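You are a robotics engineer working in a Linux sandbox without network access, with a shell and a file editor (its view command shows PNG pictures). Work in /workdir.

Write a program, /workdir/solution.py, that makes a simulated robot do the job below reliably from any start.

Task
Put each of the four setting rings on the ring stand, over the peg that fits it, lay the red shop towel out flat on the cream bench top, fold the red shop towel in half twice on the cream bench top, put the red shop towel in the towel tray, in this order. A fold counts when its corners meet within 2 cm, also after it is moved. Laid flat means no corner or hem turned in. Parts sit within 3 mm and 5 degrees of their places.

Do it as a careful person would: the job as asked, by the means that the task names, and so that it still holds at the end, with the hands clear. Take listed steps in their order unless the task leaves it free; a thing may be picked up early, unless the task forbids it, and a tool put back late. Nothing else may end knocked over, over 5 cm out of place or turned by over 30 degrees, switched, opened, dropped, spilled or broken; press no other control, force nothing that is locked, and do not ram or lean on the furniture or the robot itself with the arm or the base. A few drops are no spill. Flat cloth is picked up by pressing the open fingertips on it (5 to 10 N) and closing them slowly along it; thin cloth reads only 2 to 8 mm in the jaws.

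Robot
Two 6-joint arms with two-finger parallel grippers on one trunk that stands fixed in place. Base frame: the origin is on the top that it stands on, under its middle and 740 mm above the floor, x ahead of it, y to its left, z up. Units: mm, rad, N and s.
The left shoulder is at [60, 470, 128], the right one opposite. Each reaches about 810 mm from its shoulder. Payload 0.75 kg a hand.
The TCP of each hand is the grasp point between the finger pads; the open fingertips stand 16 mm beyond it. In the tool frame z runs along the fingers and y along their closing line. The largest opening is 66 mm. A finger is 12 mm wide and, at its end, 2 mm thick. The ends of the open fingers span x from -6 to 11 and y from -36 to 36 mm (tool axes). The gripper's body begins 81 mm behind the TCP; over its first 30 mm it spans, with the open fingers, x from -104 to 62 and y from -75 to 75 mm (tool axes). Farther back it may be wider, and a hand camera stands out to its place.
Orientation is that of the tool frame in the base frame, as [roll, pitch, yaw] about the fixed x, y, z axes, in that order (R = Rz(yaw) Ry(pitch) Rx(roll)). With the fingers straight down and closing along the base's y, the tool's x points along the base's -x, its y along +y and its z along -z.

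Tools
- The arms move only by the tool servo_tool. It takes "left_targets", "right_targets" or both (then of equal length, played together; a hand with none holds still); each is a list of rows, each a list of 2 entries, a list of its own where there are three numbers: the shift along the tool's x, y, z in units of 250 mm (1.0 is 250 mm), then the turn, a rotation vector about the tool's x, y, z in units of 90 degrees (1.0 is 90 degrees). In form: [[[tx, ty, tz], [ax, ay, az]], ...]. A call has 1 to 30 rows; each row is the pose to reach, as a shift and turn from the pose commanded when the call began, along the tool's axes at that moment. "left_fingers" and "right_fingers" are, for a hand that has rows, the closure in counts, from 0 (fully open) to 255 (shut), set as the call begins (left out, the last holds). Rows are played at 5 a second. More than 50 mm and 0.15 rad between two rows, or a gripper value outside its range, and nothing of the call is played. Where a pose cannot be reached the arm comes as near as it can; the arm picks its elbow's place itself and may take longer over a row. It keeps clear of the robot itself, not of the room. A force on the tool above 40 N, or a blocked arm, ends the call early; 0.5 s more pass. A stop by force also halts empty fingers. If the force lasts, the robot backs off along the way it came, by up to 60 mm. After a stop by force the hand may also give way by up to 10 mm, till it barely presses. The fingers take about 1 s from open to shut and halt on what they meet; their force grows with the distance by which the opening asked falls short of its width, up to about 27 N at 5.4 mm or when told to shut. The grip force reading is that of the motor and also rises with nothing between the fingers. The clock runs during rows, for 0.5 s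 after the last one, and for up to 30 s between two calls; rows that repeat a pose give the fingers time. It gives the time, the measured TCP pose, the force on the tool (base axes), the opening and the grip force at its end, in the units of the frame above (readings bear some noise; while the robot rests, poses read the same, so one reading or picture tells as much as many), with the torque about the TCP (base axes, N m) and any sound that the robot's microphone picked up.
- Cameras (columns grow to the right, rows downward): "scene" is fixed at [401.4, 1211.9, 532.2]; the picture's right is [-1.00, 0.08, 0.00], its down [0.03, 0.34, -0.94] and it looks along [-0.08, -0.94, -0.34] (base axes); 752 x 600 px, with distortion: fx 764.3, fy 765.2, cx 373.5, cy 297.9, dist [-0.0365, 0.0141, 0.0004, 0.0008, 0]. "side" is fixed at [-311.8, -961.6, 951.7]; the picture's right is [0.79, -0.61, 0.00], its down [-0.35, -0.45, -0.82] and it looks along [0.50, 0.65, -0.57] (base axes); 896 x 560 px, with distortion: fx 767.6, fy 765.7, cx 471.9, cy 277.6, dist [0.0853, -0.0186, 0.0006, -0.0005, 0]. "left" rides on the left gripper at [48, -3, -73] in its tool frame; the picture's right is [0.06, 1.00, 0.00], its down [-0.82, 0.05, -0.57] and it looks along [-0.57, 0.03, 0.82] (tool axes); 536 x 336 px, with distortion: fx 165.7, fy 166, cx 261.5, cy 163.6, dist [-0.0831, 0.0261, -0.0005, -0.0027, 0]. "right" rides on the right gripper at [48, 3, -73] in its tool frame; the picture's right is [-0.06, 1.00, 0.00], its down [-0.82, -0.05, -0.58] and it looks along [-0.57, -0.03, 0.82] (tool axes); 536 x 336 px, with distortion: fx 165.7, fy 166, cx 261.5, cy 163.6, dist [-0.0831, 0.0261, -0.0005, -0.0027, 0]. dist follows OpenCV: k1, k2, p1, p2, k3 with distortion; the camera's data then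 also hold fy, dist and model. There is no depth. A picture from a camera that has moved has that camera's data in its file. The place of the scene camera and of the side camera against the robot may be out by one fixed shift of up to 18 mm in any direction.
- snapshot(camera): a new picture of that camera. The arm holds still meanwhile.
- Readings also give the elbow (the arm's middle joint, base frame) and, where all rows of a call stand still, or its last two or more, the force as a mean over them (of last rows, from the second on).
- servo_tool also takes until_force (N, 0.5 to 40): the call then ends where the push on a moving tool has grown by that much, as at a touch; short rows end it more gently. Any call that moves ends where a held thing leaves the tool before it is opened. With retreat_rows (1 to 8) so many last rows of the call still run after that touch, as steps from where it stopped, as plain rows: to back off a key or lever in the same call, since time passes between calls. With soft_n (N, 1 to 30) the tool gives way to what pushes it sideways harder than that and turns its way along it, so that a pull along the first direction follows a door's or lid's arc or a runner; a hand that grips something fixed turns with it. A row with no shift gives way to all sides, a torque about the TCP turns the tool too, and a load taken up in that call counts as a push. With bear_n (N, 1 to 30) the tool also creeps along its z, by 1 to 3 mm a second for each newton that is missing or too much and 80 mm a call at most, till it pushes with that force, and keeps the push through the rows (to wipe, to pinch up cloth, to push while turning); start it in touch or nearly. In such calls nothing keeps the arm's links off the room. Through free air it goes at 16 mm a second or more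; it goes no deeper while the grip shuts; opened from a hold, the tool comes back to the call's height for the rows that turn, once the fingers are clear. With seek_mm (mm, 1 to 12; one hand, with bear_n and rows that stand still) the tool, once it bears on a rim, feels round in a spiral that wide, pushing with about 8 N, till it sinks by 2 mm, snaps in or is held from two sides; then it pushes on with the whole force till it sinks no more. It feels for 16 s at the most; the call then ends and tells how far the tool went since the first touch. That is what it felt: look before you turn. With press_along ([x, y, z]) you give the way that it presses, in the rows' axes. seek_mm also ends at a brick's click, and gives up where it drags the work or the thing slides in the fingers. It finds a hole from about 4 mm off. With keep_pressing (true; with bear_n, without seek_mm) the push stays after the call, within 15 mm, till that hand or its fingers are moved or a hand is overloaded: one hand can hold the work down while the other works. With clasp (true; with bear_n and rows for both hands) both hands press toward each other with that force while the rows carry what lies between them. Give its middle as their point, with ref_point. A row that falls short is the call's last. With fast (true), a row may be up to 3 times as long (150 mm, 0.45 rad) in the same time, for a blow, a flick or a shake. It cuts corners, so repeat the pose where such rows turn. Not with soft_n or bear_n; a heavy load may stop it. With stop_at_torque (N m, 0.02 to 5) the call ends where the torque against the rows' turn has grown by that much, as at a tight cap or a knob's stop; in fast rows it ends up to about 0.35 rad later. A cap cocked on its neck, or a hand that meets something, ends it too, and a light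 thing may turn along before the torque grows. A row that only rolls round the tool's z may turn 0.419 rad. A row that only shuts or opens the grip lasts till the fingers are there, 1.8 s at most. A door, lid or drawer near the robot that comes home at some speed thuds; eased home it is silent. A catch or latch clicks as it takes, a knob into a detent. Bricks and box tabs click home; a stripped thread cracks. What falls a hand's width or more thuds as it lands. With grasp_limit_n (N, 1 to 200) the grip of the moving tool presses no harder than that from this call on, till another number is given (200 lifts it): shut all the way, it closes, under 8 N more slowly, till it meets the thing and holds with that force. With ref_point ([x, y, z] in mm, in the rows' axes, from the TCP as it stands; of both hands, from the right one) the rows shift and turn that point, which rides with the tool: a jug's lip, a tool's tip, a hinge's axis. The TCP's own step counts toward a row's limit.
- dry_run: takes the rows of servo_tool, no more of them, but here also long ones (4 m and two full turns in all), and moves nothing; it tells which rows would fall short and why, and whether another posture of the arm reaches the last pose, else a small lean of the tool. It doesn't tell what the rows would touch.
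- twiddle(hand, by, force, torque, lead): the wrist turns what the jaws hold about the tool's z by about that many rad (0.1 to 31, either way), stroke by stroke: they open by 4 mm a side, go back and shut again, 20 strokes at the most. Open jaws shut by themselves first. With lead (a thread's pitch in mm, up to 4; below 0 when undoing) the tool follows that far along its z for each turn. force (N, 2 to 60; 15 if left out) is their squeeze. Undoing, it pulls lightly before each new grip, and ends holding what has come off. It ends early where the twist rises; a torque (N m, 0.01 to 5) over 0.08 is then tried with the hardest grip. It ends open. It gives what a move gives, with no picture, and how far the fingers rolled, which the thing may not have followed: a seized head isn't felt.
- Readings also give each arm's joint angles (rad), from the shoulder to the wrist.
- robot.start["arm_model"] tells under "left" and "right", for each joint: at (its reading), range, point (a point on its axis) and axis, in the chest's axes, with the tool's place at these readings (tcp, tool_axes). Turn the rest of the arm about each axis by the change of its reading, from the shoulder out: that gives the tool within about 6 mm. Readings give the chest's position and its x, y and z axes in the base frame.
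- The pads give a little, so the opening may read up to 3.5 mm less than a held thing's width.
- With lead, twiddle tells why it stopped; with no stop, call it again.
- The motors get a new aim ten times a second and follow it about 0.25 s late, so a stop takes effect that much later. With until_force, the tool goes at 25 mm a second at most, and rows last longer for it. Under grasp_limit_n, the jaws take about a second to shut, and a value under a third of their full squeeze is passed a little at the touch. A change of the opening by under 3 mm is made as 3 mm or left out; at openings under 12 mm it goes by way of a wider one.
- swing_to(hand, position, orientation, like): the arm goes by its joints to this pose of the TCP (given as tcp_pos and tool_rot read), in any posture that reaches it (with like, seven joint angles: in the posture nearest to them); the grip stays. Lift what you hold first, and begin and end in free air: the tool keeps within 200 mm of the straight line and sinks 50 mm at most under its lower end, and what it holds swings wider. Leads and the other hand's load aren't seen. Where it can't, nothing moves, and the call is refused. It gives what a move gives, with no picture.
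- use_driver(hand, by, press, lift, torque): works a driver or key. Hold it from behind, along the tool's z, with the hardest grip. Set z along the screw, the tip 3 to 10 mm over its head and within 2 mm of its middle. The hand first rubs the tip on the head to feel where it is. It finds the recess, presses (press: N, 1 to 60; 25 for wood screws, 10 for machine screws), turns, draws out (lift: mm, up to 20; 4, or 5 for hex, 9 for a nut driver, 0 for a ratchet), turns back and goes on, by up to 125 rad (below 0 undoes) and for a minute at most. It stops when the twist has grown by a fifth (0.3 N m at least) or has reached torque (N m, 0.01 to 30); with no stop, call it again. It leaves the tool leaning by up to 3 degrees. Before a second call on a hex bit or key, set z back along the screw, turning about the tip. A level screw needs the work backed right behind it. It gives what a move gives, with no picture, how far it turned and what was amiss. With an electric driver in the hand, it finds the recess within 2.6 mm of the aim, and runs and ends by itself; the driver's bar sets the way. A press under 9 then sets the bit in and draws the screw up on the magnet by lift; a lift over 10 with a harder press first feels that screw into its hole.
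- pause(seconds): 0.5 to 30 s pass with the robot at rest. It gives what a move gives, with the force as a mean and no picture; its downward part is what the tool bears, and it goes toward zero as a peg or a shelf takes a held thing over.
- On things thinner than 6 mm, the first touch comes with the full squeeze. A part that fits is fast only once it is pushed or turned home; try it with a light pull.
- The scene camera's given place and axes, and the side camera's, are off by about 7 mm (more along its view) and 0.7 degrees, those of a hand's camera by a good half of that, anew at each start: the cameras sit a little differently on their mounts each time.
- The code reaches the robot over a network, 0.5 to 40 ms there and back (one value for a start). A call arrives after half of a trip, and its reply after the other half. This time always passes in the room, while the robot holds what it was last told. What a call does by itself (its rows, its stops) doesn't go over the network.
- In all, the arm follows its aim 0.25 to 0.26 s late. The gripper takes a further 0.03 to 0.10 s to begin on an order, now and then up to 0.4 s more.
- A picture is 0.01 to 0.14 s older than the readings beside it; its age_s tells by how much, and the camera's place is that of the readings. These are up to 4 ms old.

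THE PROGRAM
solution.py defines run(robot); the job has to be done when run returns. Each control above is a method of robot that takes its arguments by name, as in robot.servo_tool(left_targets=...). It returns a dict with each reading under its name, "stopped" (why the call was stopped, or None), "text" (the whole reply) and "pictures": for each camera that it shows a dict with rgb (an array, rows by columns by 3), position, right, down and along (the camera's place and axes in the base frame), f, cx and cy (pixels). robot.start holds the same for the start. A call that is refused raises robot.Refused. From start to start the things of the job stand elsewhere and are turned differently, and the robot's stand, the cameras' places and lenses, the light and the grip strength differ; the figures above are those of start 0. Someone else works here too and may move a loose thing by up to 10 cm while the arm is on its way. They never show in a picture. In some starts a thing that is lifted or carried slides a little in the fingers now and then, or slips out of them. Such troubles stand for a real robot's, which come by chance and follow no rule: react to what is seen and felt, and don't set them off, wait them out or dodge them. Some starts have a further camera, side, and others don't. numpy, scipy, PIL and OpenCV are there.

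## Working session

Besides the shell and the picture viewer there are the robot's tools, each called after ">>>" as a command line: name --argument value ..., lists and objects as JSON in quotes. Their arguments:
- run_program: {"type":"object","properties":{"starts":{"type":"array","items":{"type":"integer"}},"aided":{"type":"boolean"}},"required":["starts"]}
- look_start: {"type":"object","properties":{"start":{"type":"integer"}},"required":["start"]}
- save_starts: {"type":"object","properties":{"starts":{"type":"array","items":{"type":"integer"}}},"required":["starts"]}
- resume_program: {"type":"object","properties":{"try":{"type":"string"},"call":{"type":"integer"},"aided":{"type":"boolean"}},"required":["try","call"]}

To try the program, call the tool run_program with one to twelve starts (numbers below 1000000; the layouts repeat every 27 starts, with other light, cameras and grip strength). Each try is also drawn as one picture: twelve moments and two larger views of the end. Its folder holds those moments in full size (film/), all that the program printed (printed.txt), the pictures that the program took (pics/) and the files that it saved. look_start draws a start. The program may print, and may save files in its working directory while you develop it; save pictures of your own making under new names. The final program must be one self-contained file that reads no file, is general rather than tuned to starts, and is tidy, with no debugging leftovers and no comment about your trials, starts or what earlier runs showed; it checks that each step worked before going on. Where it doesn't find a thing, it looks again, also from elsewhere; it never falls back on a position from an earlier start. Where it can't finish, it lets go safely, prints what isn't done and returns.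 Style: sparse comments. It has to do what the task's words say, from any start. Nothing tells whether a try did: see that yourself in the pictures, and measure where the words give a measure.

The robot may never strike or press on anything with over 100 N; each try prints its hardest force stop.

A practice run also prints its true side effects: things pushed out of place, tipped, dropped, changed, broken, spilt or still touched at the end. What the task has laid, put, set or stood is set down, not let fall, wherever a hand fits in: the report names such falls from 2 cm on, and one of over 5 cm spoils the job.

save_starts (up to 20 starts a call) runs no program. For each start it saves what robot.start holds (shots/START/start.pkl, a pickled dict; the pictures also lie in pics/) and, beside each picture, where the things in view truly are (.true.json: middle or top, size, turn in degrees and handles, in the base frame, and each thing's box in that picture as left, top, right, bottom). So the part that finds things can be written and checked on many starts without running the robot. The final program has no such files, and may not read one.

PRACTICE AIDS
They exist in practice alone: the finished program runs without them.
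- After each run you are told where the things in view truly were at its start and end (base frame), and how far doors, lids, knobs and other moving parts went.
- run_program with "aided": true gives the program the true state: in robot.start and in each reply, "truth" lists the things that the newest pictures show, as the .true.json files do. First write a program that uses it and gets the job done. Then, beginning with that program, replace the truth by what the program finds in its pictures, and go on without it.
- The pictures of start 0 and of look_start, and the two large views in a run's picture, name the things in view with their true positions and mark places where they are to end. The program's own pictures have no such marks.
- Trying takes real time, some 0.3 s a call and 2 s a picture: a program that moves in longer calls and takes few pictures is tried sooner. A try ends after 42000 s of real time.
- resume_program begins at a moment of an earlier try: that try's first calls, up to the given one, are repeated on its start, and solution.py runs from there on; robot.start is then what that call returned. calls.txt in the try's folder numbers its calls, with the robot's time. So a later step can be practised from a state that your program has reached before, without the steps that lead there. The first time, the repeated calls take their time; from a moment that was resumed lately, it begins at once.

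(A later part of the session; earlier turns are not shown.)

```bash
cd /workdir && cat src/d_rings.py src/e_shape.py
```

```text
# ---------------------------------------------------------------- rings

LEANS = np.radians(np.arange(0, 56, 5))


def look_pose(arm, point, distance, heading=None):
    """The most upright pose that shows a point from that far."""
    outward = arm.outward(point)
    for lean in np.arange(0, 1.2, 0.05):
        R = attitude(outward if heading is None else heading, lean, outward)
        T = pose(point - R[:, 2] * distance, R)
        if arm.reaches(T):
            break
    return T


def look_around(rig, world):
    """Find everything anew."""
    missing = world.read(survey(rig))
    if missing:
        missing = world.read(survey(rig, rise=45))
    dbg('look_around', missing)  #DBG
    return missing


def ring_grip(top, heading, lean):
    """The pose in which a hand holds a ring whose top face is at `top`."""
    R = attitude(heading, lean)
    beyond = (8.5 - 6 * np.sin(lean)) / np.cos(lean)
    return pose(top - 5 * UP + R[:, 2] * (beyond - TIP), R)


def ring_points(top, i):
    rim = at(OUTER[i] * compass(12), 0) + top
    return np.vstack([rim, rim - RING_HIGH * UP])


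def peg_viewpoint(T, i):
    """From the pose of a seated ring to one that shows its peg behind the held ring."""
    return shifted(T, at(unit(-T[:2, 0]) * (OUTER[i] + 12 - 70 * norm(T[:2, 2])), 62.0))


class Rings:
    def __init__(self, rig, world):
        self.rig, self.world = rig, world
        self.held = None

    def seat_of(self, i):
        return at(pegs_of(self.world.stand)[i], BASE_HIGH + RING_HIGH)

    def find(self, i):
        """Look where the ring was, then from farther off."""
        rig, world = self.rig, self.world
        if i in world.rings:
            was = world.rings[i]
            arm = min(rig.arms.values(), key=lambda a: a.span(was))
            rig.make_room(arm.name)
            for back, distance in ((15, 110), (100, 170), (-50, 190)):
                aim = was - at(back * way(arm.outward(was)), 0)
                rig.travel({arm.name: look_pose(arm, aim, distance)}, floor=CLEAR, widths={arm.name: OPEN})
                if i in world.read_rings(rig.look(arm.name), was):
                    return
        raise Lost("can't find the %s ring" % RINGS[i])

    def best_grip(self, arm, top, i, lean, on_peg=False):
        """The roomiest way to hold a ring at that place with that lean, and its cost."""
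        skip = [("ring", i)] + (["stand", ("peg", i)] if on_peg else [])
        hand = hand_points(min(OPEN, 2 * OUTER[i] + (10 if on_peg else 18)))
        best = (np.inf, None)
        for turn in np.radians(np.arange(-120, 121, 10)):
            T = ring_grip(top, arm.outward(top) + turn, lean)
            if arm.reaches(T, 600) and (not on_peg or arm.reaches(peg_viewpoint(T, i), 595)):
                room = self.world.gap(carry(T, hand), skip).min()
                cost = 40 / max(room, 0.1) + 1.5 * abs(turn) + 12 * lean + 0.2 * max(arm.stretch(T) - 578, 0)
                if room > 1.5 and cost < best[0]:
                    best = (cost, T)
        return best

    def free_spot(self, arm, i, lean, other=None):
        """Where one hand can set a ring down, best near its peg, for the other to take it."""
        spots = at(Grid((200, -420), (600, 420), 25.0).xy.reshape(-1, 2), RING_HIGH)
        room = self.world.gap(spots, [("ring", i)])
        cost = 0.1 * norm(spots - (self.seat_of(i) if other else arm.true[:3, 3])) + np.maximum(90 - room, 0)
        cost += np.maximum(arm.span(spots) - 545 - 170 * np.sin(lean), 0)
        cost += np.maximum((other or arm).span(spots) - 545, 0)
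        for spot in spots[np.argsort(cost + 1e3 * (room < OUTER[i] + 25))[:60]]:
            T = self.best_grip(arm, spot, i, lean)[1]
            if T is not None:
                return T
        raise Trouble("no room to set a ring down")

    def plan(self, i):
        """The hand, its lean and, if it can't serve the peg itself, the hand that will."""
        arms, top = list(self.rig.arms.values()), self.world.rings[i]
        picks = np.array([[self.best_grip(a, top, i, lean)[0] for lean in LEANS] for a in arms])
        puts = np.array([[self.best_grip(a, self.seat_of(i), i, lean, True)[0] for lean in LEANS] for a in arms])
        if np.isinf(picks.min()) or np.isinf(puts.min()):
            raise Trouble("the %s ring or its peg is out of reach" % RINGS[i])
        direct = (picks + puts).min() < picks.min() + puts.min() + 12 * LEANS[puts.min(0).argmin()] + 7
        a, k = np.unravel_index((picks + puts if direct else picks).argmin(), picks.shape)
        return arms[a], LEANS[k], None if direct else arms[puts.min(1).argmin()]

    def pick(self, arm, i, lean):
        rig, world, hand = self.rig, self.world, arm.name
        T = self.best_grip(arm, world.rings[i], i, lean)[1]
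        rig.make_room(hand)
        rig.travel({hand: shifted(T, 45 * UP - 20 * T[:3, 2])}, floor=CLEAR, widths={hand: OPEN})
        top, share = fit_ring(rig.look(hand), i, world.rings[i], (7, 3, 1.5))
        dbg('pick', RINGS[i], hand, 'lean', np.degrees(lean), 'share', share, 'shift', top - world.rings[i])  #DBG
        if share < 0.55:
            raise Trouble("the %s ring has moved" % RINGS[i])
        T, world.rings[i] = shifted(T, top - world.rings[i]), top
        rig.move({hand: shifted(T, 30 * UP)}, step=12, widths={hand: 2 * OUTER[i] + 18}, rest=0)
        rig.creep(hand, [shifted(T, z * UP) for z in (17, 6, 0)])
        rig.grip({hand: 0})
        dbg('  width', arm.width, 'D', 2 * OUTER[i], carry(invert(T), arm.true[:3, 3]))  #DBG
        if not -4.5 < arm.width - 2 * OUTER[i] < 2.5:
            rig.grip({hand: 2 * OUTER[i] + 18}, rows=3)
            raise Trouble("missed the %s ring" % RINGS[i])
        self.held = arm, i, lean, carry(invert(arm.true), top) * [1, 0, 1]

    def check_hold(self, view):
        """Where the held ring is, provided that it has stayed put in the fingers."""
        arm, i, _, inside = self.held
        expected = carry(view.tool, inside)
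        top, distinct = fit_held_ring(view, i, expected)
        dbg('  hold', distinct, inside, carry(invert(view.tool), top) - inside, 'w', arm.width)  #DBG
        if distinct < 1.6 or norm(top - expected) > 2.2 or arm.width < 2 * OUTER[i] - 5:
            raise Trouble("the %s ring has slipped" % RINGS[i])
        return top

    def bring(self, goal):
        """Carry the ring level, over bare bench where that can be, and as low as the way allows."""
        arm, i, _, inside = self.held
        here, skip = arm.true, [("ring", i)]
        a, b = here[:2, 3], goal[:2, 3]
        vias = (a + b) / 2 + 40 * Grid((-4, -4), (5, 5), 1.0).xy.reshape(-1, 2)
        t = np.linspace(0, 1, 12)[:, None, None]
        room = self.world.gap(at(np.vstack([a + t * (vias - a), b + t * (vias - b)]), 5.0), skip)
        cost = (norm(vias - a) + norm(vias - b)) * (1 + 5 * np.mean(room < OUTER[i] + 15, 0))
        cost += 0.1 * norm(vias - (a + b) / 2)
        reachable = (arm.span(vias) > 270) & (arm.span(vias) < max(arm.span(a), arm.span(b), 550))
        via = pose(at(vias[np.argmin(cost + 1e4 * ~reachable)], 0), blend(here, goal, 0.5)[:3, :3])
        points = np.vstack([carry(invert(here), ring_points(carry(here, inside), i)), hand_points(2 * OUTER[i])])
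        for z in (40.0, 60.0, 85.0, 105.0, 140.0):
            route = [self.rig.raised(arm, T, z) for T in (here, via, goal)]
            swept = [carry(blend(A, B, s), points) for A, B in zip(route, route[1:]) for s in t.ravel()]
            if self.world.gap(np.vstack(swept), skip).min() > 10:
                break
        self.rig.move({arm.name: route + [goal]}, step=25)

    def let_go(self, clearance):
        arm, i, _, _ = self.held
        self.rig.grip({arm.name: 2 * OUTER[i] + clearance}, rows=3)
        self.held = None
        self.rig.move({arm.name: self.rig.raised(arm, arm.true, arm.true[2, 3] + 30)}, step=8, rest=0)

    def set_down(self, other=None):
        arm, i, lean, inside = self.held
        T = self.free_spot(arm, i, lean, other)
        self.bring(shifted(T, 25 * UP))
        self.rig.move({arm.name: shifted(T, 4 * UP)}, step=8)
        self.rig.press(arm.name, 4)
        dbg('  set down', carry(invert(T), arm.true[:3, 3]))  #DBG
        self.world.rings[i] = at(carry(arm.true, inside), RING_HIGH)
        self.let_go(18)

    def sight_peg(self):
        """Bring the ring over its peg and measure both; gives the pose that seats it."""
        rig, world = self.rig, self.world
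        arm, i, lean, _ = self.held
        T = self.best_grip(arm, self.seat_of(i), i, lean, True)[1]
        if T is None:
            raise Trouble("can't get the %s ring over its peg" % RINGS[i])
        self.bring(peg_viewpoint(T, i))
        view = rig.look(arm.name)
        top = self.check_hold(view)
        place, agree, share = world.fit_stand([view], world.stand, (9, 4, 2, 1.5), ring_points(top, i))
        dbg('  stand', place - world.stand, agree, share)  #DBG
        if share < 0.5 or agree < 25:
            raise Lost("the ring stand has moved")
        world.stand = place
        return pose(self.seat_of(i) - T[:3, :3] @ carry(invert(view.tool), top), T[:3, :3])

    def thread(self):
        rig, (arm, i, _, _) = self.rig, self.held
        T, rim = self.sight_peg(), PEG_HIGH - BASE_HIGH
        rig.move({arm.name: shifted(T, (rim + 32) * UP)}, step=12, rest=0)
        rig.creep(arm.name, [shifted(T, (rim + z) * UP) for z in (19, 10, 4, -2)])
        for wiggle, enough in ((1.5, 4), (2.5, 13), (3.0, 17)):
            rig.press(arm.name, 7.5, wiggle)
            short = arm.true[2, 3] - T[2, 3]
            dbg('  pressed', wiggle, arm.true[:3, 3] - T[:3, 3], arm.force)  #DBG
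            if short < enough:
                break
        else:
            rig.move({arm.name: shifted(arm.true, 25 * UP)}, step=8)
            rig.get_in_step(arm.name)
            raise Trouble("the %s ring doesn't go on its peg" % RINGS[i])
        self.let_go(10)
        self.world.rings.pop(i)
        if short > 4:
            self.push_home(arm, i, pose(at(arm.true[:3, 3], T[2, 3]), T[:3, :3]))
        self.world.seated.add(i)

    def push_home(self, arm, i, seat):
        """Press on the ring's face on both sides of the peg, which also tells its height."""
        rig, face = self.rig, shifted(seat, (RING_HIGH - 2.5) * UP)
        rig.get_in_step(arm.name, shifted(face, 45 * UP))
        rig.grip({arm.name: OUTER[i] + BORE[i]}, rows=3)
        rig.creep(arm.name, [shifted(face, z * UP) for z in (30, 20)])
        rig.press(arm.name, 6)
        short = arm.true[2, 3] - face[2, 3]
        dbg('  pushed home', short)  #DBG
        rig.move({arm.name: rig.raised(arm, arm.true, face[2, 3] + 30)}, step=8, rest=0)
        if short > 5:
            raise Trouble("the %s ring sits high on its peg" % RINGS[i])

    def free_hand(self):
        """After trouble: set down what is still held, or note where it fell."""
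        if self.held and self.held[0].width > 2 * OUTER[self.held[1]] - 5:
            try:
                self.set_down()
            except Trouble:
                self.rig.pause()
        if self.held:
            arm, i, _, _ = self.held
            self.rig.pause(1.0)
            if arm.width > 2 * OUTER[i] - 5:
                self.rig.press(arm.name, 4)
            self.world.rings[i] = at(arm.true[:3, 3], RING_HIGH)
            self.let_go(18)

    def check_stand(self):
        """Forget the rings that aren't seen on their pegs."""
        rig, world = self.rig, self.world
        arm = min(rig.arms.values(), key=lambda a: a.span(world.stand))
        rig.make_room(arm.name)
        for distance in (120, 190):
            aim = at(world.stand[:2] - 25 * way(arm.outward(world.stand)), BASE_HIGH)
            rig.travel({arm.name: look_pose(arm, aim, distance)}, floor=CLEAR, widths={arm.name: OPEN})
            view = rig.look(arm.name)
            place, _, share = world.fit_stand([view], world.stand, (12, 5, 2.5, 2))
            if share > 0.5:
                world.stand = place
                brown = traits(view.unhidden()) @ BROWN
                faces = [view.sample(brown, self.seat_of(i) + at((OUTER[i] - 3) * compass(24), 0)) for i in range(4)]
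                dbg('check stand', share, [np.mean(face > 0.5) for face in faces])  #DBG
                world.seated -= {i for i, face in enumerate(faces) if np.mean(face > 0.5) > 0.25}
                return
        raise Lost("the ring stand has moved")

    def seat_all(self):
        world, order, stale = self.world, [0, 1, 2, 3], False
        for _ in range(24):
            loose = [i for i in order if i not in world.seated]
            try:
                if stale:
                    stale = False
                    look_around(self.rig, world)
                if not loose:
                    self.check_stand()
                    if len(world.seated) == 4:
                        return
                    continue
                self.find(loose[0])
                arm, lean, other = self.plan(loose[0])
                self.pick(arm, loose[0], lean)
                if other is None:
                    self.thread()
                else:
                    self.set_down(other)
            except Trouble as trouble:
                dbg('TROUBLE', trouble)  #DBG
                self.free_hand()
                stale = isinstance(trouble, Lost)
                order = [i for i in order if i not in loose[:1]] + loose[:1]


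# ---------------------------------------------------------------- the towel's outline

SIDE = 308.0


class Shape:
    """The towel as seen from above, with the four-cornered figure that fits it best."""

    def __init__(self, views, world, z=2.0):
        grid = Grid(world.low, world.high, 1.5)
        points, total, weights = grid.points(z), 0.0, 1e-12
        for view in views:
            tone = view.sample(view.unhidden(0.5), points, np.nan)
            weight = np.isfinite(tone[..., 0]) * (view.eye[2] / norm(points - view.eye)) ** 10 / view.eye[2] ** 2
            total, weights = total + np.nan_to_num(tone) * weight[..., None], weights + weight
        mask = largest(grow(grow(is_red(total / weights[..., None]), 2), -2))
        if mask.sum() * grid.cell ** 2 < 4000:
            raise Lost("can't see the towel")
        rim = max(cv2.findContours(mask.astype(np.uint8), cv2.RETR_EXTERNAL, cv2.CHAIN_APPROX_NONE)[0], key=len)
        self.rim = grid.place(rim[:, 0, ::-1])
        self.grid, self.mask = grid, grid.polygon(self.rim)
        self.hidden = self.rim[grid.value(grow(weights < 1e-11, 3), self.rim) > 0.5]
        self.inside = grid.xy[self.mask]
        self.centre, self.area = self.inside.mean(0), len(self.inside) * (grid.cell / SIDE) ** 2
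        turn = rectangle_of(grid, self.mask)[0][2]
        self.corners = np.array([self.extreme(way(turn + (k + 0.5) * np.pi / 2)) for k in range(4)])
        self.sides = [Side(self.rim, self.corners[k - 1], self.corners[k]) for k in range(4)]
        dbg_shape(self, total / weights[..., None])  #DBG

    def extreme(self, direction):
        reach = self.rim @ direction
        return self.rim[reach > reach.max() - 1.2].mean(0) + 2 * direction

    def side(self, direction):
        return max(self.sides, key=lambda side: side.out @ direction)

    def depth(self, xy):
        inner = cv2.distanceTransform(self.mask.astype(np.uint8), cv2.DIST_L2, 5) * self.grid.cell
        return self.grid.value(inner, xy)

    def beside(self, tip, turn, ear, width):
        """A spot just inside the outline, `ear` from a tip going one way round, and the way out there."""
        rim = np.roll(self.rim, -norm(self.rim - tip).argmin(), 0)[::turn]
        first, last = [np.argmax(norm(rim - tip) > ear + d * width / 2) for d in (-1, 1)]
        ends, out = rim[[first, last]], across(unit(rim[last] - rim[first]))
        spots = [(self.depth(ends - inset * d).min(), ends.mean(0) - inset * d, d)
                 for d in (out, -out) for inset in (6, 10, 14)]
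        return max(spots, key=lambda spot: spot[0])

    def misfit(self, direction, long, wide):
        """By how many mm it differs from a rectangle that is `long` in that direction."""
        wrong = [side.length - (long if abs(side.along @ direction) > 0.7 else wide) for side in self.sides]
        diagonals = norm(self.corners[:2] - self.corners[2:])
        return max(np.abs(wrong).max(), max(side.bow for side in self.sides), np.ptp(diagonals) / 2)


class Side:
    """A stretch of the outline between two corners, counterclockwise."""

    def __init__(self, rim, start, end):
        self.start, self.length, self.along = start, norm(end - start), unit(end - start)
        self.out = -across(self.along)
        self.s, self.t = (rim - start) @ self.along, (rim - start) @ self.out
        self.bow = max(abs(self.offset(s)) for s in np.linspace(0.04, 0.96, 24) * self.length)

    def offset(self, s):
        near = np.abs(self.s - s) < 2
        return self.t[near].max() if near.any() else -SIDE

    def point(self, s, inset):
        t = np.median([self.offset(s + d) for d in (-14, -7, 0, 7, 14)])
        return self.start + s * self.along + (t - inset) * self.out

    def middle(self, inset):
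        """Halfway between the neighbouring sides."""
        s = self.s[(self.t < -10) & (self.t > -45)]
        ends = [part for part in (s[s < self.length / 4], s[s > self.length * 3 / 4]) if len(part)]
        return self.point(np.mean([np.median(e) for e in ends]) if len(ends) == 2 else self.length / 2, inset)


# middle and half size of the parts of a hand, in its tool frame
HAND_BOXES = np.array([[0, 0, -7, 9, 40, 23], [0, 0, -55, 20, 60, 26], [0, 0, -96, 35, 75, 15],
                       [-62, 0, -115, 63, 25, 35], [32, 0, -90, 32, 20, 25], [0, 0, -185, 42, 42, 75]], float)
HAND_CLOUD = np.vstack([box[:3] + box[3:] * list(itertools.product((-1, 0, 1), repeat=3)) for box in HAND_BOXES])


def hand_gap(A, B):
    """Room between two hands."""
    clouds = np.vstack([carry(invert(A) @ B, HAND_CLOUD), carry(invert(B) @ A, HAND_CLOUD)])
    return solid_gap(np.abs(clouds[:, None] - HAND_BOXES[:, :3]) - HAND_BOXES[:, 3:]).min()


def tip_pose(point, R):
    return pose(np.asarray(point, float) - TIP * R[:, 2], R)


def tip_of(T):
    return carry(T, [0, 0, TIP])


def reaching(arm, point, R):
    """The fingertips at a point, leaning out from the shoulder as far as reach demands."""
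    axis = at(across(way(arm.outward(point))), 0)
    for lean in np.arange(0, 1.5, 0.02):
        T = tip_pose(point, rot(-lean * axis) @ R)
        if arm.stretch(T) < 580:
            break
    return T


def drape(length, travel, low):
    """Distances and heights that bring hanging cloth down while its lower end is kept dragging."""
    t = np.linspace(0, 1, 9)
    return zip(length * np.sin(t * np.pi / 2) + (travel - length) * t, low + (length - low) * np.cos(t * np.pi / 2))
```

```bash
cd /workdir && cat src/f_towel.py
```

```text
# ---------------------------------------------------------------- the towel

AHEAD, LEFT = np.eye(2)
SIGN = {"left": 1.0, "right": -1.0}
OTHER = {"left": "right", "right": "left"}
FACING = {h: -SIGN[h] * np.pi / 2 for h in HANDS}
EAR = 48.0
NEAR, FAR = 110.0, 520.0
ROUNDS = 5


class Towel:
    """Spreads the towel by its corners, then folds it by lifting each fold line and laying it down."""

    def __init__(self, rig, world, place):
        self.rig, self.world, self.arms = rig, world, rig.arms
        self.place = place
        self.held = set()

    # ---- looking

    def look(self, centre, hands=HANDS, back=215.0, height=225.0, z=2.0, within=np.inf):
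        """The outline from beside and above; again from elsewhere if the fingers hide some of it."""
        views, x = [], centre[0]
        for _ in range(3):
            goals = {}
            for h in hands:
                point = np.array([np.clip(x, 150, 480), np.clip(centre[1] + SIGN[h] * back, -600, 600)])
                heading = FACING[h] if SIGN[h] * point[1] < 330 else self.arms[h].outward(centre)
                goals[h] = reaching(self.arms[h], at(point, height), attitude(heading, -0.45))
            self.rig.travel(goals, floor=CLEAR, widths={h: OPEN for h in hands})
            views += [self.rig.look(h) for h in hands]
            shape = Shape(views, self.world, z)
            hidden = shape.hidden[shape.hidden[:, 0] < within, 0]
            if len(hidden) < 3:
                break
            x += 0.6 * (hidden[np.abs(hidden - x).argmax()] - x)
        return shape

    def search(self):
        self.park(HANDS)
        return Shape(survey(self.rig), self.world, 10.0)

    def park(self, hands):
        self.rig.travel({h: self.arms[h].rest for h in hands}, floor=CLEAR, rest=0)

    # ---- taking hold and letting go

    def room(self, T, width):
        return self.world.gap(carry(T, hand_points(width)), ["towel"]).min()

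    def can_pinch(self, hand, T, width, other=None):
        return (self.arms[hand].reaches(T, 588) and self.room(T, width) > 7
                and (other is None or hand_gap(T, other) > 15))

    def single_pinch(self, hand, point, heading, width, turns=(0.0,)):
        """The most upright pose at that point with both fingertips level, and its cost."""
        arm, other = self.arms[hand], self.arms[OTHER[hand]].true if self.held else None
        options = [(2 * abs(lean) + abs(turn) + 0.15 * abs(wrap(heading + turn + flip - arm.outward(point))),
                    heading + turn + flip, lean)
                   for turn in turns for flip in (0, np.pi) for lean in (0, 0.12, -0.12, 0.25, -0.25, 0.4, 0.55, 0.7)]
        for cost, turned, lean in sorted(options):
            T = tip_pose(at(point, 0), attitude(turned, lean))
            if self.can_pinch(hand, T, width, other):
                return cost, T
        return np.inf, None

    def pair_pinch(self, a, b, width, along=False):
        """Poses for both hands at two points, closing across the line between them or along it."""
        options = []
        for points in ({"left": a, "right": b}, {"left": b, "right": a}):
            line = unit(points["right"] - points["left"])
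            if line[1] > 0.45:
                continue
            choices = {}
            for h in HANDS:
                heading = bearing(across(line) if along else SIGN[h] * line)
                poses = [(abs(lean) + 0.2 * flip / np.pi, tip_pose(at(points[h], 0), attitude(heading + flip, lean)))
                         for flip in (0, np.pi) for lean in (0, 0.1, -0.1, 0.2, -0.2, 0.3, -0.3, 0.4, 0.5, 0.6)]
                choices[h] = [(cost + 0.01 * max(self.arms[h].stretch(T) - 570, 0), T)
                              for cost, T in poses if self.can_pinch(h, T, width)]
            options += [(c + d + max(c, d), A, B) for c, A in choices["left"] for d, B in choices["right"]]
        for _, A, B in sorted(options, key=lambda option: option[0]):
            if hand_gap(A, B) > 18:
                return {"left": A, "right": B}
        return None

    def aside(self, hand, T):
        """The same attitude, higher and on that arm's own side."""
        return self.rig.raised(self.arms[hand], shifted(T, at(SIGN[hand] * 90 * LEFT, 0)), 110)

    def bear(self, widths, force, rows):
        down = unit(np.sum([-self.arms[h].true[2, :3] for h in widths], 0))
        self.rig.grip(widths, rows=rows, bear_n=force, press_along=down.tolist())

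    def gather(self, poses, width, force, high=3.0, least=1.0):
        """Press the open fingertips on the cloth and shut them along it."""
        rig, opening = self.rig, {h: width for h in poses}
        above = {h: rig.raised(self.arms[h], T, T[2, 3] + high + 40) for h, T in poses.items()}
        if len(poses) == 2:
            rig.travel({h: self.aside(h, T) for h, T in poses.items()}, floor=110, widths=opening, rest=0)
            rig.move({h: [rig.raised(self.arms[h], T, 75), T] for h, T in above.items()}, rest=0)
        else:
            rig.travel(above, floor=CLEAR, widths=opening, rest=0)
        for h, T in poses.items():
            rig.creep(h, [shifted(T, (high + z) * UP) for z in (24, 13, 6, 1)])
        self.held |= set(poses)
        self.bear(opening, force, 8)
        dbg_pinch('pressed', rig, poses)  #DBG
        self.bear({h: 0 for h in poses}, force, 6)
        dbg_pinch('shut', rig, poses)  #DBG
        if min(self.arms[h].width for h in poses) < least:
            self.bear(opening, force, 4)
            self.withdraw(poses)
            raise Missed("the fingers didn't catch the towel")
        for h in poses:
            rig.get_in_step(h, shifted(poses[h], 14 * UP))

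    def withdraw(self, hands):
        self.held -= set(hands)
        rig, goals = self.rig, {}
        for h in hands:
            T = self.arms[h].true
            clear = shifted(T, 45 * unit(UP - T[:3, 2]))
            goals[h] = [rig.raised(self.arms[h], T, clear[2, 3]) if not self.arms[h].reaches(clear) else clear]
        rig.move(goals, step=10, rest=0)
        if len(goals) == 2:
            rig.move({h: self.aside(h, g[0]) for h, g in goals.items()}, rest=0)

    def release(self, hands, width=24.0):
        self.rig.grip({h: width for h in hands}, rows=4)
        self.withdraw(hands)

    def lowest(self, hand, xy, R):
        """How far down the fingertips can go there."""
        return next((z for z in (14.0, 35.0) if self.room(reaching(self.arms[hand], at(xy, z), R), 40) > 12), 58.0)

    def let_go(self):
        """After trouble: lower what is still held and open both hands."""
        for h in sorted(self.held):
            arm = self.arms[h]
            point = tip_of(arm.true)
            R = attitude(bearing(-arm.true[:2, 0]))
            try:
                if arm.width > 0.5 and point[2] > 60:
                    self.rig.move({h: reaching(arm, at(point, self.lowest(h, point, R)), R)}, step=20)
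                self.release([h], 40)
            except Trouble:
                self.rig.pause()
        self.held = set()

    def sweep(self, origins, attitudes, direction, path, step=20.0):
        """Carry the hands in step through distances along a direction and heights."""
        path = list(path)
        self.rig.move({h: [reaching(self.arms[h], at(p + s * direction, z), attitudes[h]) for s, z in path]
                       for h, p in origins.items()}, step=step)

    def abreast(self, x, apart):
        return {h: np.array([x, self.place[1] + SIGN[h] * apart / 2]) for h in HANDS}

    def lift_route(self, hand, point, R, height):
        arm = self.arms[hand]
        start = tip_of(arm.true)
        return [reaching(arm, at(start[:2] + t * (point - start[:2]), max(start[2], share * height)),
                         blend(arm.true, pose(0, R), t)[:3, :3])
                for t, share in ((0.02, 0.25), (0.15, 0.55), (0.3, 0.75), (0.45, 0.87), (0.6, 0.94), (0.8, 0.98), (1, 1))]

    def hoist(self, starts, ends, headings, height):
        """Lift toward the starts, turning the hands as near to the headings as the way to the ends allows."""
        choices = {h: [] for h in starts}
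        for h, turn, lean in itertools.product(starts, np.arange(-10, 11) * 0.3, (0.0, 0.3, 0.55)):
            R = attitude(headings[h] + turn, lean, FACING[h])
            route = self.lift_route(h, starts[h], R, height) + [reaching(self.arms[h], at(ends[h], 58), R)]
            if all(self.arms[h].reaches(T, 600) and self.room(T, 10) > 8 for T in route[1:]):
                choices[h].append((abs(turn) + lean, R, route))
        for choice in sorted(itertools.product(*choices.values()), key=lambda c: sum(hand[0] for hand in c)):
            costs, attitudes, routes = zip(*choice)
            if len(routes) == 1 or min(map(hand_gap, *routes)) > 12:
                dbg('  hoist', np.array(costs))  #DBG
                self.rig.move({h: route[:-1] for h, route in zip(starts, routes)}, step=25)
                return dict(zip(starts, attitudes))
        raise Trouble("no room to lift the towel")

    def apart(self):
        return norm(tip_of(self.arms["left"].true) - tip_of(self.arms["right"].true))

    def headings(self, turn):
        return {h: bearing(-self.arms[h].true[:2, 0]) + turn for h in self.held}

    def abreast_headings(self):
        """The hands' headings once the line between them runs along y."""
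        return self.headings(np.pi / 2 - bearing(tip_of(self.arms["left"].true) - tip_of(self.arms["right"].true)))

    def stretch(self):
        """Draw the hands apart until the towel is taut between them."""
        for h in HANDS * 2:
            before, arm = self.apart(), self.arms[h]
            self.rig.grip({h: 0}, rows=22, bear_n=2, press_along=(SIGN[h] * arm.true[1, :3]).tolist())
            dbg('  stretch', h, before, self.apart(), arm.force, [a.width for a in self.arms.values()])  #DBG
            if self.apart() - before < 55 or self.apart() > 400:
                break
        for h, arm in self.arms.items():
            self.rig.get_in_step(h, None if arm.in_step else shifted(arm.true, at(-5 * SIGN[h] * LEFT, 0)))
        return self.apart()

    def smooth_off(self, hands):
        """Let go by opening on the bench, which flattens the pinch."""
        low = [h for h in hands if tip_of(self.arms[h].true)[2] < 25]
        for h in low:
            self.bear({h: 0}, 5, 5)
            self.bear({h: 46}, 5, 5)
        self.release(hands, 46)

    # ---- spreading

    def tip_grips(self, hand, shape, tip, attempt, toward=None):
        """Ways to pinch the hem beside a tip; after two misses, with one finger on the bench."""
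        for turn, (extra, ear) in itertools.product((1, -1), enumerate((EAR, 70, 100))):
            width = 44 + 10 * (attempt % 2)
            depth, spot, out = shape.beside(tip, turn, ear + width / 2 - 22, width)
            if attempt < 2:
                cost, T = self.single_pinch(hand, spot, bearing(out), width, (0.0, 0.25, -0.25))
            else:
                cost, T = self.single_pinch(hand, spot + 6 * out, bearing(across(out)), width, (0.0, 0.4, -0.4))
            cost += 1.5 * extra + 0.2 * max(9 - depth, 0) + (0 if toward is None else 0.015 * norm(spot - toward))
            if T is not None:
                yield cost, hand, T, width, out

    def take(self, grips):
        """Pinch in the best of these ways; gives the hand and the way out of the cloth there."""
        grips = list(grips)
        if not grips:
            raise Trouble("the towel is out of reach")
        _, hand, T, width, out = min(grips, key=lambda grip: grip[0])
        if not self.held:
            self.park([OTHER[hand]])
        self.gather({hand: T}, width, 8, high=6)
        return hand, out

    def take_outermost(self, shape, attempt):
        tips = [shape.extreme(direction) for direction in compass(12)]
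        return self.take((cost - 0.04 * norm(tip - shape.centre), *grip)
                         for tip in tips for h in HANDS for cost, *grip in self.tip_grips(h, shape, tip, attempt))

    def lay_out(self, attitudes, ends, path):
        low = max(self.lowest(h, ends[h], attitudes[h]) for h in ends)
        self.sweep(ends, attitudes, AHEAD, path + [(-20, max(low, 40)), (0, low)], 25)

    def trail(self, hand, out):
        """Let the towel hang from one hand and draw it out along the bench, so that a corner comes last."""
        start, end = [{hand: self.abreast(x, 90.0)[hand]} for x in (NEAR, FAR)]
        attitudes = self.hoist(start, end, self.headings(-bearing(out)), 430)
        dbg_snap('hang1')  #DBG
        self.lay_out(attitudes, end, [(-330, 360), (-220, 215), (-100, 105)])

    def lay_between(self):
        """Let the towel hang taut between the hands and draw it out away from the robot."""
        attitudes = self.hoist(self.abreast(NEAR, self.apart()), self.abreast(FAR, self.apart()), self.abreast_headings(), 320)
        apart = self.stretch()
        dbg_snap('hang2')  #DBG
        self.lay_out(attitudes, self.abreast(FAR, apart), [(-380, 295), (-260, 220), (-120, 120)])

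    def unfurl(self, shape, attempt):
        """Change grips to the corner that trails until two neighbouring corners are held."""
        holder, out = self.take_outermost(shape, attempt)
        self.trail(holder, out)
        for turn in range(6):
            free = OTHER[holder]
            for attempt in range(4):
                shape = self.look(self.place + [60, 0], [free], 190, within=FAR - 130)
                hem = shape.side(-AHEAD)
                if turn and shape.area > 0.6 and hem.length > 235 and hem.bow < 20 and hem.out[0] < -0.9:
                    return self.drop([holder])
                try:
                    self.take(self.tip_grips(free, shape, shape.extreme(-AHEAD), attempt, self.arms[holder].true[:2, 3]))
                    break
                except Missed:
                    if attempt == 3:
                        raise
            self.lay_between()
            self.drop([holder])
            holder = free
        self.drop([holder])

    def drop(self, hands):
        self.smooth_off(hands) if VARIANT() % 2 else self.release(hands, 40)  #DBG

    def lay_by_hem(self, hem):
        """Lift the towel by one hem and lay it out."""
        poses = self.pair_pinch(hem.point(EAR, 14), hem.point(hem.length - EAR, 14), 44, along=True)
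        if poses is None:
            raise Trouble("the towel's hem is out of reach")
        self.gather(poses, 44, 8)
        direction = AHEAD * np.sign(hem.out[0])
        end = self.place[0] + direction[0] * (SIDE / 2 - 14)
        travel = 370.0 if direction[0] < 0 else end - 85
        start = end - travel * direction[0]
        attitudes = self.hoist(self.abreast(start, self.apart()), self.abreast(end, self.apart()), self.abreast_headings(), 315)
        apart = self.stretch()
        dbg_snap('hang3')  #DBG
        self.sweep(self.abreast(start, apart), attitudes, direction, drape(290, travel, 10))
        self.smooth_off(HANDS)

    def spread(self, shape):
        """Gives the towel's outline once it lies flat."""
        last, misses, centre = AHEAD, 0, self.place
        for attempt in range(ROUNDS):
            dbg('spread', attempt, 'area', shape.area, 'misfit', shape.misfit(AHEAD, SIDE, SIDE))  #DBG
            if shape.misfit(AHEAD, SIDE, SIDE) < 12 + attempt and abs(shape.side(AHEAD).out[1]) < 0.35:
                return shape
            hems = [hem for hem in (shape.side(-last), shape.side(last)) if hem.length - 2 * hem.bow > 200]
            try:
                if shape.area > 0.6 and hems:
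                    last = AHEAD * np.sign(hems[0].out[0])
                    self.lay_by_hem(hems[0])
                    centre = self.place
                else:
                    last, centre = AHEAD, np.array([FAR - 140, self.place[1]])
                    self.unfurl(shape, misses)
                misses = 0
            except Trouble as trouble:
                dbg('TROUBLE', trouble)  #DBG
                misses += isinstance(trouble, Missed)
                self.let_go()
            dbg_keep(self, 'spread')  #DBG
            shape = self.look(centre)
        raise Trouble("the towel doesn't lie flat")

    # ---- folding

    def pinch_fold(self, shape, spots, width, force, high, least):
        """Take both ends of a fold line, looking anew after a miss."""
        for attempt in range(4):
            poses = self.pair_pinch(*spots(shape), width + 4 * attempt)
            if poses is None:
                raise Trouble("the fold line is out of reach")
            try:
                self.gather(poses, width + 4 * attempt, force + attempt, high, least)
                return poses
            except Missed:
                shape = self.look(shape.centre)
        raise Trouble("can't pinch the fold line")

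    def first_fold(self, shape):
        self.pinch_fold(shape, lambda s: (s.side(LEFT).middle(14), s.side(-LEFT).middle(14)), 44, 8, 3, 1.0)
        starts = self.abreast(115.0, self.apart())
        attitudes = self.hoist(starts, self.abreast(365.0, self.apart()), self.abreast_headings(), 170)
        self.sweep(starts, attitudes, AHEAD, drape(150, 250, 12))
        self.release(HANDS)
        return self.look(np.array([310.0, self.place[1]]))

    def second_fold(self, shape):
        poses = self.pinch_fold(shape, lambda s: (s.side(-AHEAD).middle(14), s.side(AHEAD).middle(17)), 50, 10, 4, 3.0)
        attitudes = {h: T[:3, :3] for h, T in poses.items()}
        line = unit(tip_of(poses["left"]) - tip_of(poses["right"]))[:2]
        direction = -across(line) * np.sign(line[0])
        starts = {h: tip_of(T)[:2] - 105 * direction for h, T in poses.items()}
        self.rig.move({h: self.lift_route(h, starts[h], attitudes[h], 170) for h in HANDS}, step=25)
        self.sweep(starts, attitudes, direction, drape(147, 225, 14))
        self.release(HANDS)
        return self.look(shape.centre + 65 * direction, back=195, height=170, z=5)

    def stow(self, shape):
        """Take the folded towel by its last crease and lay it in the tray."""
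        world = self.world
        hand = min(HANDS, key=lambda h: self.arms[h].span(world.tray))
        crease = shape.side(-LEFT)
        T = self.single_pinch(hand, crease.middle(7), bearing(crease.along), 42)[1]
        if T is None:
            raise Trouble("the folded towel is out of reach")
        # tilted so that the outer finger runs on the bench
        tilt = rot(0.12 * at(crease.along, 0)) @ T[:3, :3]
        self.park([OTHER[hand]])
        self.gather({hand: tip_pose(tip_of(T), tilt)}, 42, 7, high=5, least=3.0)
        direction = max(way(world.tray[2] + np.arange(4) * np.pi / 2), key=lambda d: d @ crease.out)
        R = rot_z(bearing(direction) - bearing(crease.out)) @ attitude(bearing(-T[:2, 0]))
        start = world.tray[:2] - 104 * direction
        self.sweep({hand: tip_of(T)[:2]}, {hand: R}, -crease.out, [(20, 70), (70, 130), (90, 195)], 18)
        self.sweep({hand: start}, {hand: R}, direction, [(0, 195), (0, 160)], 18)
        self.sweep({hand: start}, {hand: R}, direction, [(s, z + 4) for s, z in drape(143, 180, 16)], 16)
        self.release([hand])
        return self.look(world.tray[:2], [hand], back=-110, height=170, z=9)
```

```bash
cd /workdir && cat dev/x_t1.py dev/xlib.py dev/dbg.py dev/go.sh dev/build.py dev/trace.py dev/batch.py dev/see.sh; du -sh runs; df -h . | tail -1
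```

```text
def stage(T,what):
    C=corners(); D=norm(C[:,None]-C[None]); D2=norm(C[:,None,:2]-C[None,:,:2])
    dbg('STAGE',what,C.astype(int).tolist(),'nearest',np.sort(D,1)[:,1].round(),'max3 %.0f max2 %.0f'%(D.max(),D2.max())); dbg_keep(T,what)
def cloth(rig,world,shape=None):
    place=np.array([260.0,world.tray[1]+117.5+154+35]); place[1]=max(place[1],5)
    T=Towel(rig,world,place)
    try:
        shape=T.spread(shape or T.search()); stage(T,'flat')
        shape=T.first_fold(shape); stage(T,'fold1')
        shape=T.second_fold(shape); stage(T,'fold2')
        shape=T.stow(shape); stage(T,'tray')
    except Trouble as t: dbg('FAILED',t); T.let_go()
def run(robot):
    import traceback
    try: run0(robot)
    except Exception: dbg('CRASH',traceback.format_exc()); print('crash')
def run0(robot):
    if 'RUN' in globals():
        rig,x=resume(robot,RUN); world=World(rig.arms); world.__dict__.update(x['world'])
    else:
        robot=Spy(robot); rig=Rig(robot); dbg(time.strftime('%H:%M:%S'))
        views=survey(rig); dbg('cal',calibrate(rig.arms,views))
        world=World(rig.arms); dbg(world.read(views))
        Rings(rig,world).seat_all(); dbg('RINGS',world.seated)
        checkpoint(rig,world=world.__dict__)
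    cloth(rig,world)
def resume(robot,path):
    return restore(robot,Rig,Arm,path)
import sys, os, pickle, time, cv2, numpy as np
np.set_printoptions(precision=2,suppress=True,linewidth=220)
STATE={'robot':None,'n':0,'truth':None,'t':0,'views':0}
def _f(a):
    if isinstance(a,(float,np.floating)): return '%.2f'%a
    return str(a)
def dbg(*a):
    with open('log.txt','a') as f: print('[%d %.0fs]'%(STATE['n'],STATE['t']),*[_f(x) for x in a],file=f)
def truth(name=None):
    T=STATE.setdefault('things',{})
    return T if name is None else T.get(name)
def _note(r):
    if 'time' in r: STATE['t']=r['time']
    for t in r.get('truth') or []:
        STATE.setdefault('things',{})[t['name']+('_top' if 'top' in t else '')]=t
class Spy:
    def __init__(s,robot): s.r=robot; s.start=robot.start; s.Refused=robot.Refused; _note(robot.start); STATE['robot']=s
    def __getattr__(s,n):
        def f(**k):
            r=getattr(s.r,n)(**k); STATE['n']+=1; _note(r); STATE['last']=r; _text(n,r); return r
        return f
def dbg_view(v):
    v.call=STATE['n']; v.truth=dict(truth())
    d=dict(call=v.call,hand=v.arm.name,q=v.q,T=v.T,tool=v.tool,K=v.K,dist=v.dist,width=v.width,truth=v.truth,t=STATE['t'],png=cv2.imencode('.png',v.rgb[...,::-1])[1])
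    with open('views.pkl','ab') as f: pickle.dump(d,f)
def save(name,obj): pickle.dump(obj,open(name+'.pkl','wb'))
def show(name,img):
    img=np.asarray(img)
    if img.dtype!=np.uint8: img=np.clip(img*255,0,255).astype(np.uint8)
    cv2.imwrite('%04d_%s.png'%(STATE['n'],name),img[...,::-1] if img.ndim==3 else img)
def snap(*cams):
    for c in cams: STATE['robot'].snapshot(camera=c)
def checkpoint(rig,**extra):
    d=dict(arms={h:dict(a.__dict__) for h,a in rig.arms.items()},n=STATE['n'],things=STATE.get('things'),extra=extra)
    save('ck_%d'%STATE['n'],d); save('ck_last',d); dbg('checkpoint',STATE['n'],time.strftime('%H:%M:%S'))
def restore(robot,Rig,Arm,path):
    import glob
    d=pickle.load(open('/workdir/runs/'+path+'.pkl','rb'))
    STATE['things']=d['things'] or {}
    robot=Spy(robot); STATE['n']=d['n']
    rig=Rig.__new__(Rig); rig.robot=robot; rig.stopped=None; rig.arms={}
    for h,x in d['arms'].items(): a=Arm.__new__(Arm); a.__dict__.update(x); rig.arms[h]=a
    return rig,d['extra']
def towel():
    t=truth('red shop towel'); return {k:t[k] for k in t if k not in('name','box')}
def corners():
    t=truth('red shop towel'); return np.array(t['own_corners']) if t else np.zeros((4,3))
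def dbg_shape(s,tone):
    if STATE.get('robot') is None: return
    C=corners(); t=truth('red shop towel') or {}
    dbg('shape area %.2f'%s.area,'len',[int(x.length) for x in s.sides],'bow',[int(x.bow) for x in s.sides],'corners',s.corners.round().astype(int).tolist(),'| true',C.astype(int).tolist(),t.get('lies_open'),t.get('top_z'))
    im=np.clip(np.exp(tone[...,:1]+np.stack([tone[...,1]*2-tone[...,2],-tone[...,1]-tone[...,2],tone[...,2]*2-tone[...,1]],-1)/3)*190,0,255).astype(np.uint8)
    im=np.ascontiguousarray(im); px=lambda p: tuple(np.round((np.array(p)[1::-1]-s.grid.low[::-1])/s.grid.cell).astype(int).tolist())
    for c in s.corners: cv2.circle(im,px(c),3,(0,0,255),1)
    for c in C: cv2.circle(im,px(c),2,(0,255,0),-1)
    j,i=px(s.centre); im=cv2.copyMakeBorder(im,170,170,170,170,0)[i:i+340,j:j+340]
    show('shape',im[::-1,::-1])
def dbg_pinch(what,rig,poses):
    for h,T in poses.items():
        a=rig.arms[h]; tip=lambda T:T[:3,3]+16*T[:3,2]; d=tip(a.true)-tip(T)
        dbg(' ',what,h,'at',tip(T)[:2].round(),'err',d.round(1),'closing %.1f'%(d@T[:3,1]),'lean %.2f'%np.arccos(-T[2,2]),'F',a.force[2],'w',a.width)
def dbg_keep(t,what):
    checkpoint(t.rig,world=t.world.__dict__,place=t.place,what=what)
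def dbg_snap(what):
    r=STATE['robot'].snapshot(camera='scene'); p=r['pictures']['scene']
    show(what,np.ascontiguousarray(p['rgb'][30:430,176:576])); dbg('  '+what,corners().astype(int).tolist())
def VARIANT():
    return int(os.getcwd().split('start')[-1])

def _text(n,r):
    import re
    L=[l for l in r.get('text','').splitlines() if l.strip() and not re.match(r'(time|left_\w+|right_\w+|chest \w+|left_joint angles|right_joint angles|left_mean force|right_mean force|truth)\b',l)]
    if L and n!='snapshot':
        with open('text.txt','a') as f: print('[%d]'%STATE['n'],n,' | '.join(L)[:500],file=f)
#!/bin/bash
cd /workdir/dev; cat xlib.py $1 > /tmp/x.py; python3 build.py /tmp/x.py; cd /tmp; python3 -c "import sys; sys.path.insert(0,'/workdir'); import solution"
import sys,glob,re
final='--final' in sys.argv
extra=[a for a in sys.argv[1:] if not a.startswith('--')]
src=''.join(open(f).read() for f in sorted(glob.glob('/workdir/src/[a-y]_*.py')))
if final:
    src=''.join(l for l in src.splitlines(True) if '#DBG' not in l)
    src=src.rstrip()+'\n'
else:
    src=src.replace('import itertools\n',"import sys; sys.path.insert(0,'/workdir/dev')\nfrom dbg import *\nimport itertools\n",1)
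    open('/workdir/dev/sol.py','w').write(src)
    for e in extra: src+='\n'+open(e).read()
open('/workdir/solution.py','w').write(src)
import sys,re,glob,numpy as np
run=sys.argv[1]
for s in sys.argv[2:]:
    print('==',s); C=None; out=''
    for l in open('/workdir/runs/%s_start%s/log.txt'%(run,s)):
        n=re.match(r'\[(\d+)',l); n=n.group(1) if n else ''
        if 'shape area' in l:
            m=re.search(r'true (\[\[.*\]\]) (\S+)',l); C=np.array(eval(m.group(1))); last=(n,m.group(2))
            out+=' <%s %s>'%last
        elif ' shut ' in l:
            m=re.search(r'shut (\w)\w+ at \[\s*(\S+)\s+(\S+?)\s*\].* w (\S+)',l); p=np.array([float(m.group(2)),float(m.group(3))])
            d=np.linalg.norm(C[:,:2]-p,axis=1); o=np.argsort(d)
            out+=' %s:%s w%.1f'%(m.group(1).upper(),','.join('c%d@%d'%(k,d[k]) for k in o if d[k]<85) or '-',float(m.group(4)))
        elif 'stretch' in l:
            m=re.search(r'stretch \w+ (\S+) (\S+)',l); out+=' s%d>%d'%(float(m.group(1)),float(m.group(2)))
        elif 'TROUBLE' in l and C is not None: out+=' !'+l.split('TROUBLE')[1].strip()[:40]
        elif '] spread' in l: print(out); out='  #'
        elif 'STAGE' in l or 'FAILED' in l or 'CRASH' in l: print(out); out=''; print(l.strip()[:170])
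    print(out)
"""batch.py RUN regex cols width : one row of pictures per start"""
import sys,glob,re,cv2,numpy as np
run,pat,cols,w=sys.argv[1],sys.argv[2],int(sys.argv[3]),int(sys.argv[4]); sel=sys.argv[5:]
rows=[]
for d in sorted(glob.glob('/workdir/runs/%s_start*'%run),key=lambda d:int(d.split('start')[-1])):
    s=d.split('start')[-1]
    if sel and s not in sel: continue
    F=[f for f in sorted(glob.glob(d+'/[0-9]*.png')) if re.search(pat,f.split('/')[-1])]
    ims=[]
    for f in F:
        im=cv2.resize(cv2.imread(f),(w,w),interpolation=cv2.INTER_AREA); cv2.putText(im,s+':'+f.split('/')[-1][:4].lstrip('0'),(2,12),0,0.42,(0,0,0),3); cv2.putText(im,s+':'+f.split('/')[-1][:4].lstrip('0'),(2,12),0,0.42,(0,255,255),1); ims.append(im)
    while len(ims)%cols or not ims: ims.append(np.zeros((w,w,3),np.uint8))
    rows+=[np.hstack(ims[i:i+cols]) for i in range(0,len(ims),cols)]
cv2.imwrite('/tmp/m.png',np.vstack(rows)); print(len(rows),'rows')
#!/bin/bash
# see.sh run cols width [cams]
cd /workdir/runs/$1; cut -c1-220 log.txt | grep -v '^left_\|^chest' | tail -${N:-40}; rm -f /tmp/m.png
python3 /workdir/dev/mont.py /tmp/m.png $2 $3 $(ls [0-9]*.png 2>/dev/null) $(ls pics/*.png | grep -v '/000_' | grep -E "${4:-scene|side}")
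2.6G	runs
/dev/vda        252G  4.3G   77G   6% /
```

```bash
cd /workdir && ls runs | tail -30; python3 dev/trace.py 036 1 4 13 14 16 22; python3 dev/batch.py 036 'shape|hang' 10 150 13 14
```

```text
021_start21
021_start3
021_start5
021_start7
021_start9
022_start10
023_start10
024_start10
025_start10
026_start10
027_start10
028_start10
029_start10
030_start10
031_start10
032_start10
033_start10
034_start21
035_start21
036_start1
036_start10
036_start13
036_start14
036_start16
036_start18
036_start22
036_start3
036_start4
036_start7
037_start4
== 1
 <252 0.24>
  # L:c3@29 w3.5 <267 0.26> R:c0@56,c2@77 w10.9 s170>186 <285 0.13> <287 0.13> <289 0.13> !stopped in row 13 (left hand): the force <298 0.31> <301 0.31> <304 0.31>
  # R:c2@49,c3@80 w0.0 !the fingers didn't catch the towel <324 0.31> <327 0.31> <330 0.31>
  # R:c1@45,c0@83 w7.4 !can't see the towel <350 0.21> <353 0.21> <356 0.21>
  #
== 4
 <327 0.27>
  # L:c2@10,c1@31,c0@54 w3.6 !can't see the towel <350 0.19>
  #
== 13
 <321 0.24>
  # L:c3@49 w2.7 <336 0.38> R:c1@43 w2.9 s289>307 <358 0.54> L:c2@27,c0@47 w2.7 s232>243 <379 0.49> R:c3@58 w4.4 s226>240 <396 0.66> L:- w2.5 s250>268 <417 0.43> R:c2@69,c0@78 w1.9 s194>211 <438 0.47> L:c3@41 w3.8 s213>230 <465 0.54>
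  # R:c0@48,c1@63 w2.3 <480 0.36> L:c2@18 w2.5 s285>305 <501 0.49> R:c1@51 w3.4 s234>245 <522 0.74> <531 0.75> <534 0.75>
  # L:c3@54 w4.8 R:c0@47 w2.1 s194>196 <567 0.85>
  # L:c2@54 w2.3 R:c1@51 w2.7 s194>196 <599 0.79>
  # L:c3@56 w3.0 R:c0@47 w3.2 s194>196 <632 0.95>
[632 1112s] FAILED the towel doesn't lie flat

== 14
 <279 0.25>
  # L:c3@50 w4.4 <294 0.52> R:c1@32 w4.1 s290>308 <311 0.63> L:c0@54,c2@78 w6.5 s243>245 <328 0.73> R:c3@63 w4.4 s215>229 <345 0.54> L:c1@53 w2.4 s214>226 <362 0.48> R:c0@53 w2.7 s241>261 <379 0.44> L:c3@59 w3.7 s218>227 <399 0.49>
  # L:c2@53 w2.4 <413 0.34> R:c0@48 w2.4 s282>302 <430 0.15> <432 0.15> <434 0.15> L:c2@49 w0.0 !can't see the towel
[458 815s] FAILED can't see the towel

== 16
 <269 0.30>
  # L:c3@43 w6.8 <284 0.36> R:c0@55 w1.8 s263>281 <301 0.16> <303 0.16> <305 0.16>
== 22
 <253 0.22>
  # L:c3@36 w4.4 <268 0.35> R:c1@46,c0@70 w4.8 s250>267 <285 0.52> L:c0@49,c2@64 w2.7 s225>227 <302 0.63> R:c3@27 w4.2 s179>193 <319 0.54> L:c2@43 w7.2 s194>197 <336 0.70> <341 0.73>
  # L:c1@47 w5.6 R:c0@83 w3.5 !stopped (left hand): the held thing left <364 0.75>
  # L:c2@54 w4.9 R:c3@8 w2.9 s180>196 <396 0.53>
  # R:c3@47,c0@78 w5.9 <410 0.35> L:c1@17 w7.2 s263>281 <428 0.47> R:- w5.9 s201>215 <445 0.31> !the towel is out of reach <450 0.32>
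  # R:c3@14,c2@51,c0@73 w7.4 <465 0.43> <467 0.43> <469 0.43> L:c0@38 w10.1 s297>312 <487 0.56> R:c3@52 w5.5 s223>233 <504 0.63> L:c2@51 w2.6 s223>241 <522 0.52> R:c1@44 w4.7 s192>196 <539 0.66> L:c3@56 w2.2 s244>263 <556 0.43> R:c2@51,c0@76 w4.7 s207>222 <576 0.28>
[576 1100s] FAILED the towel doesn't lie flat

6 rows
```

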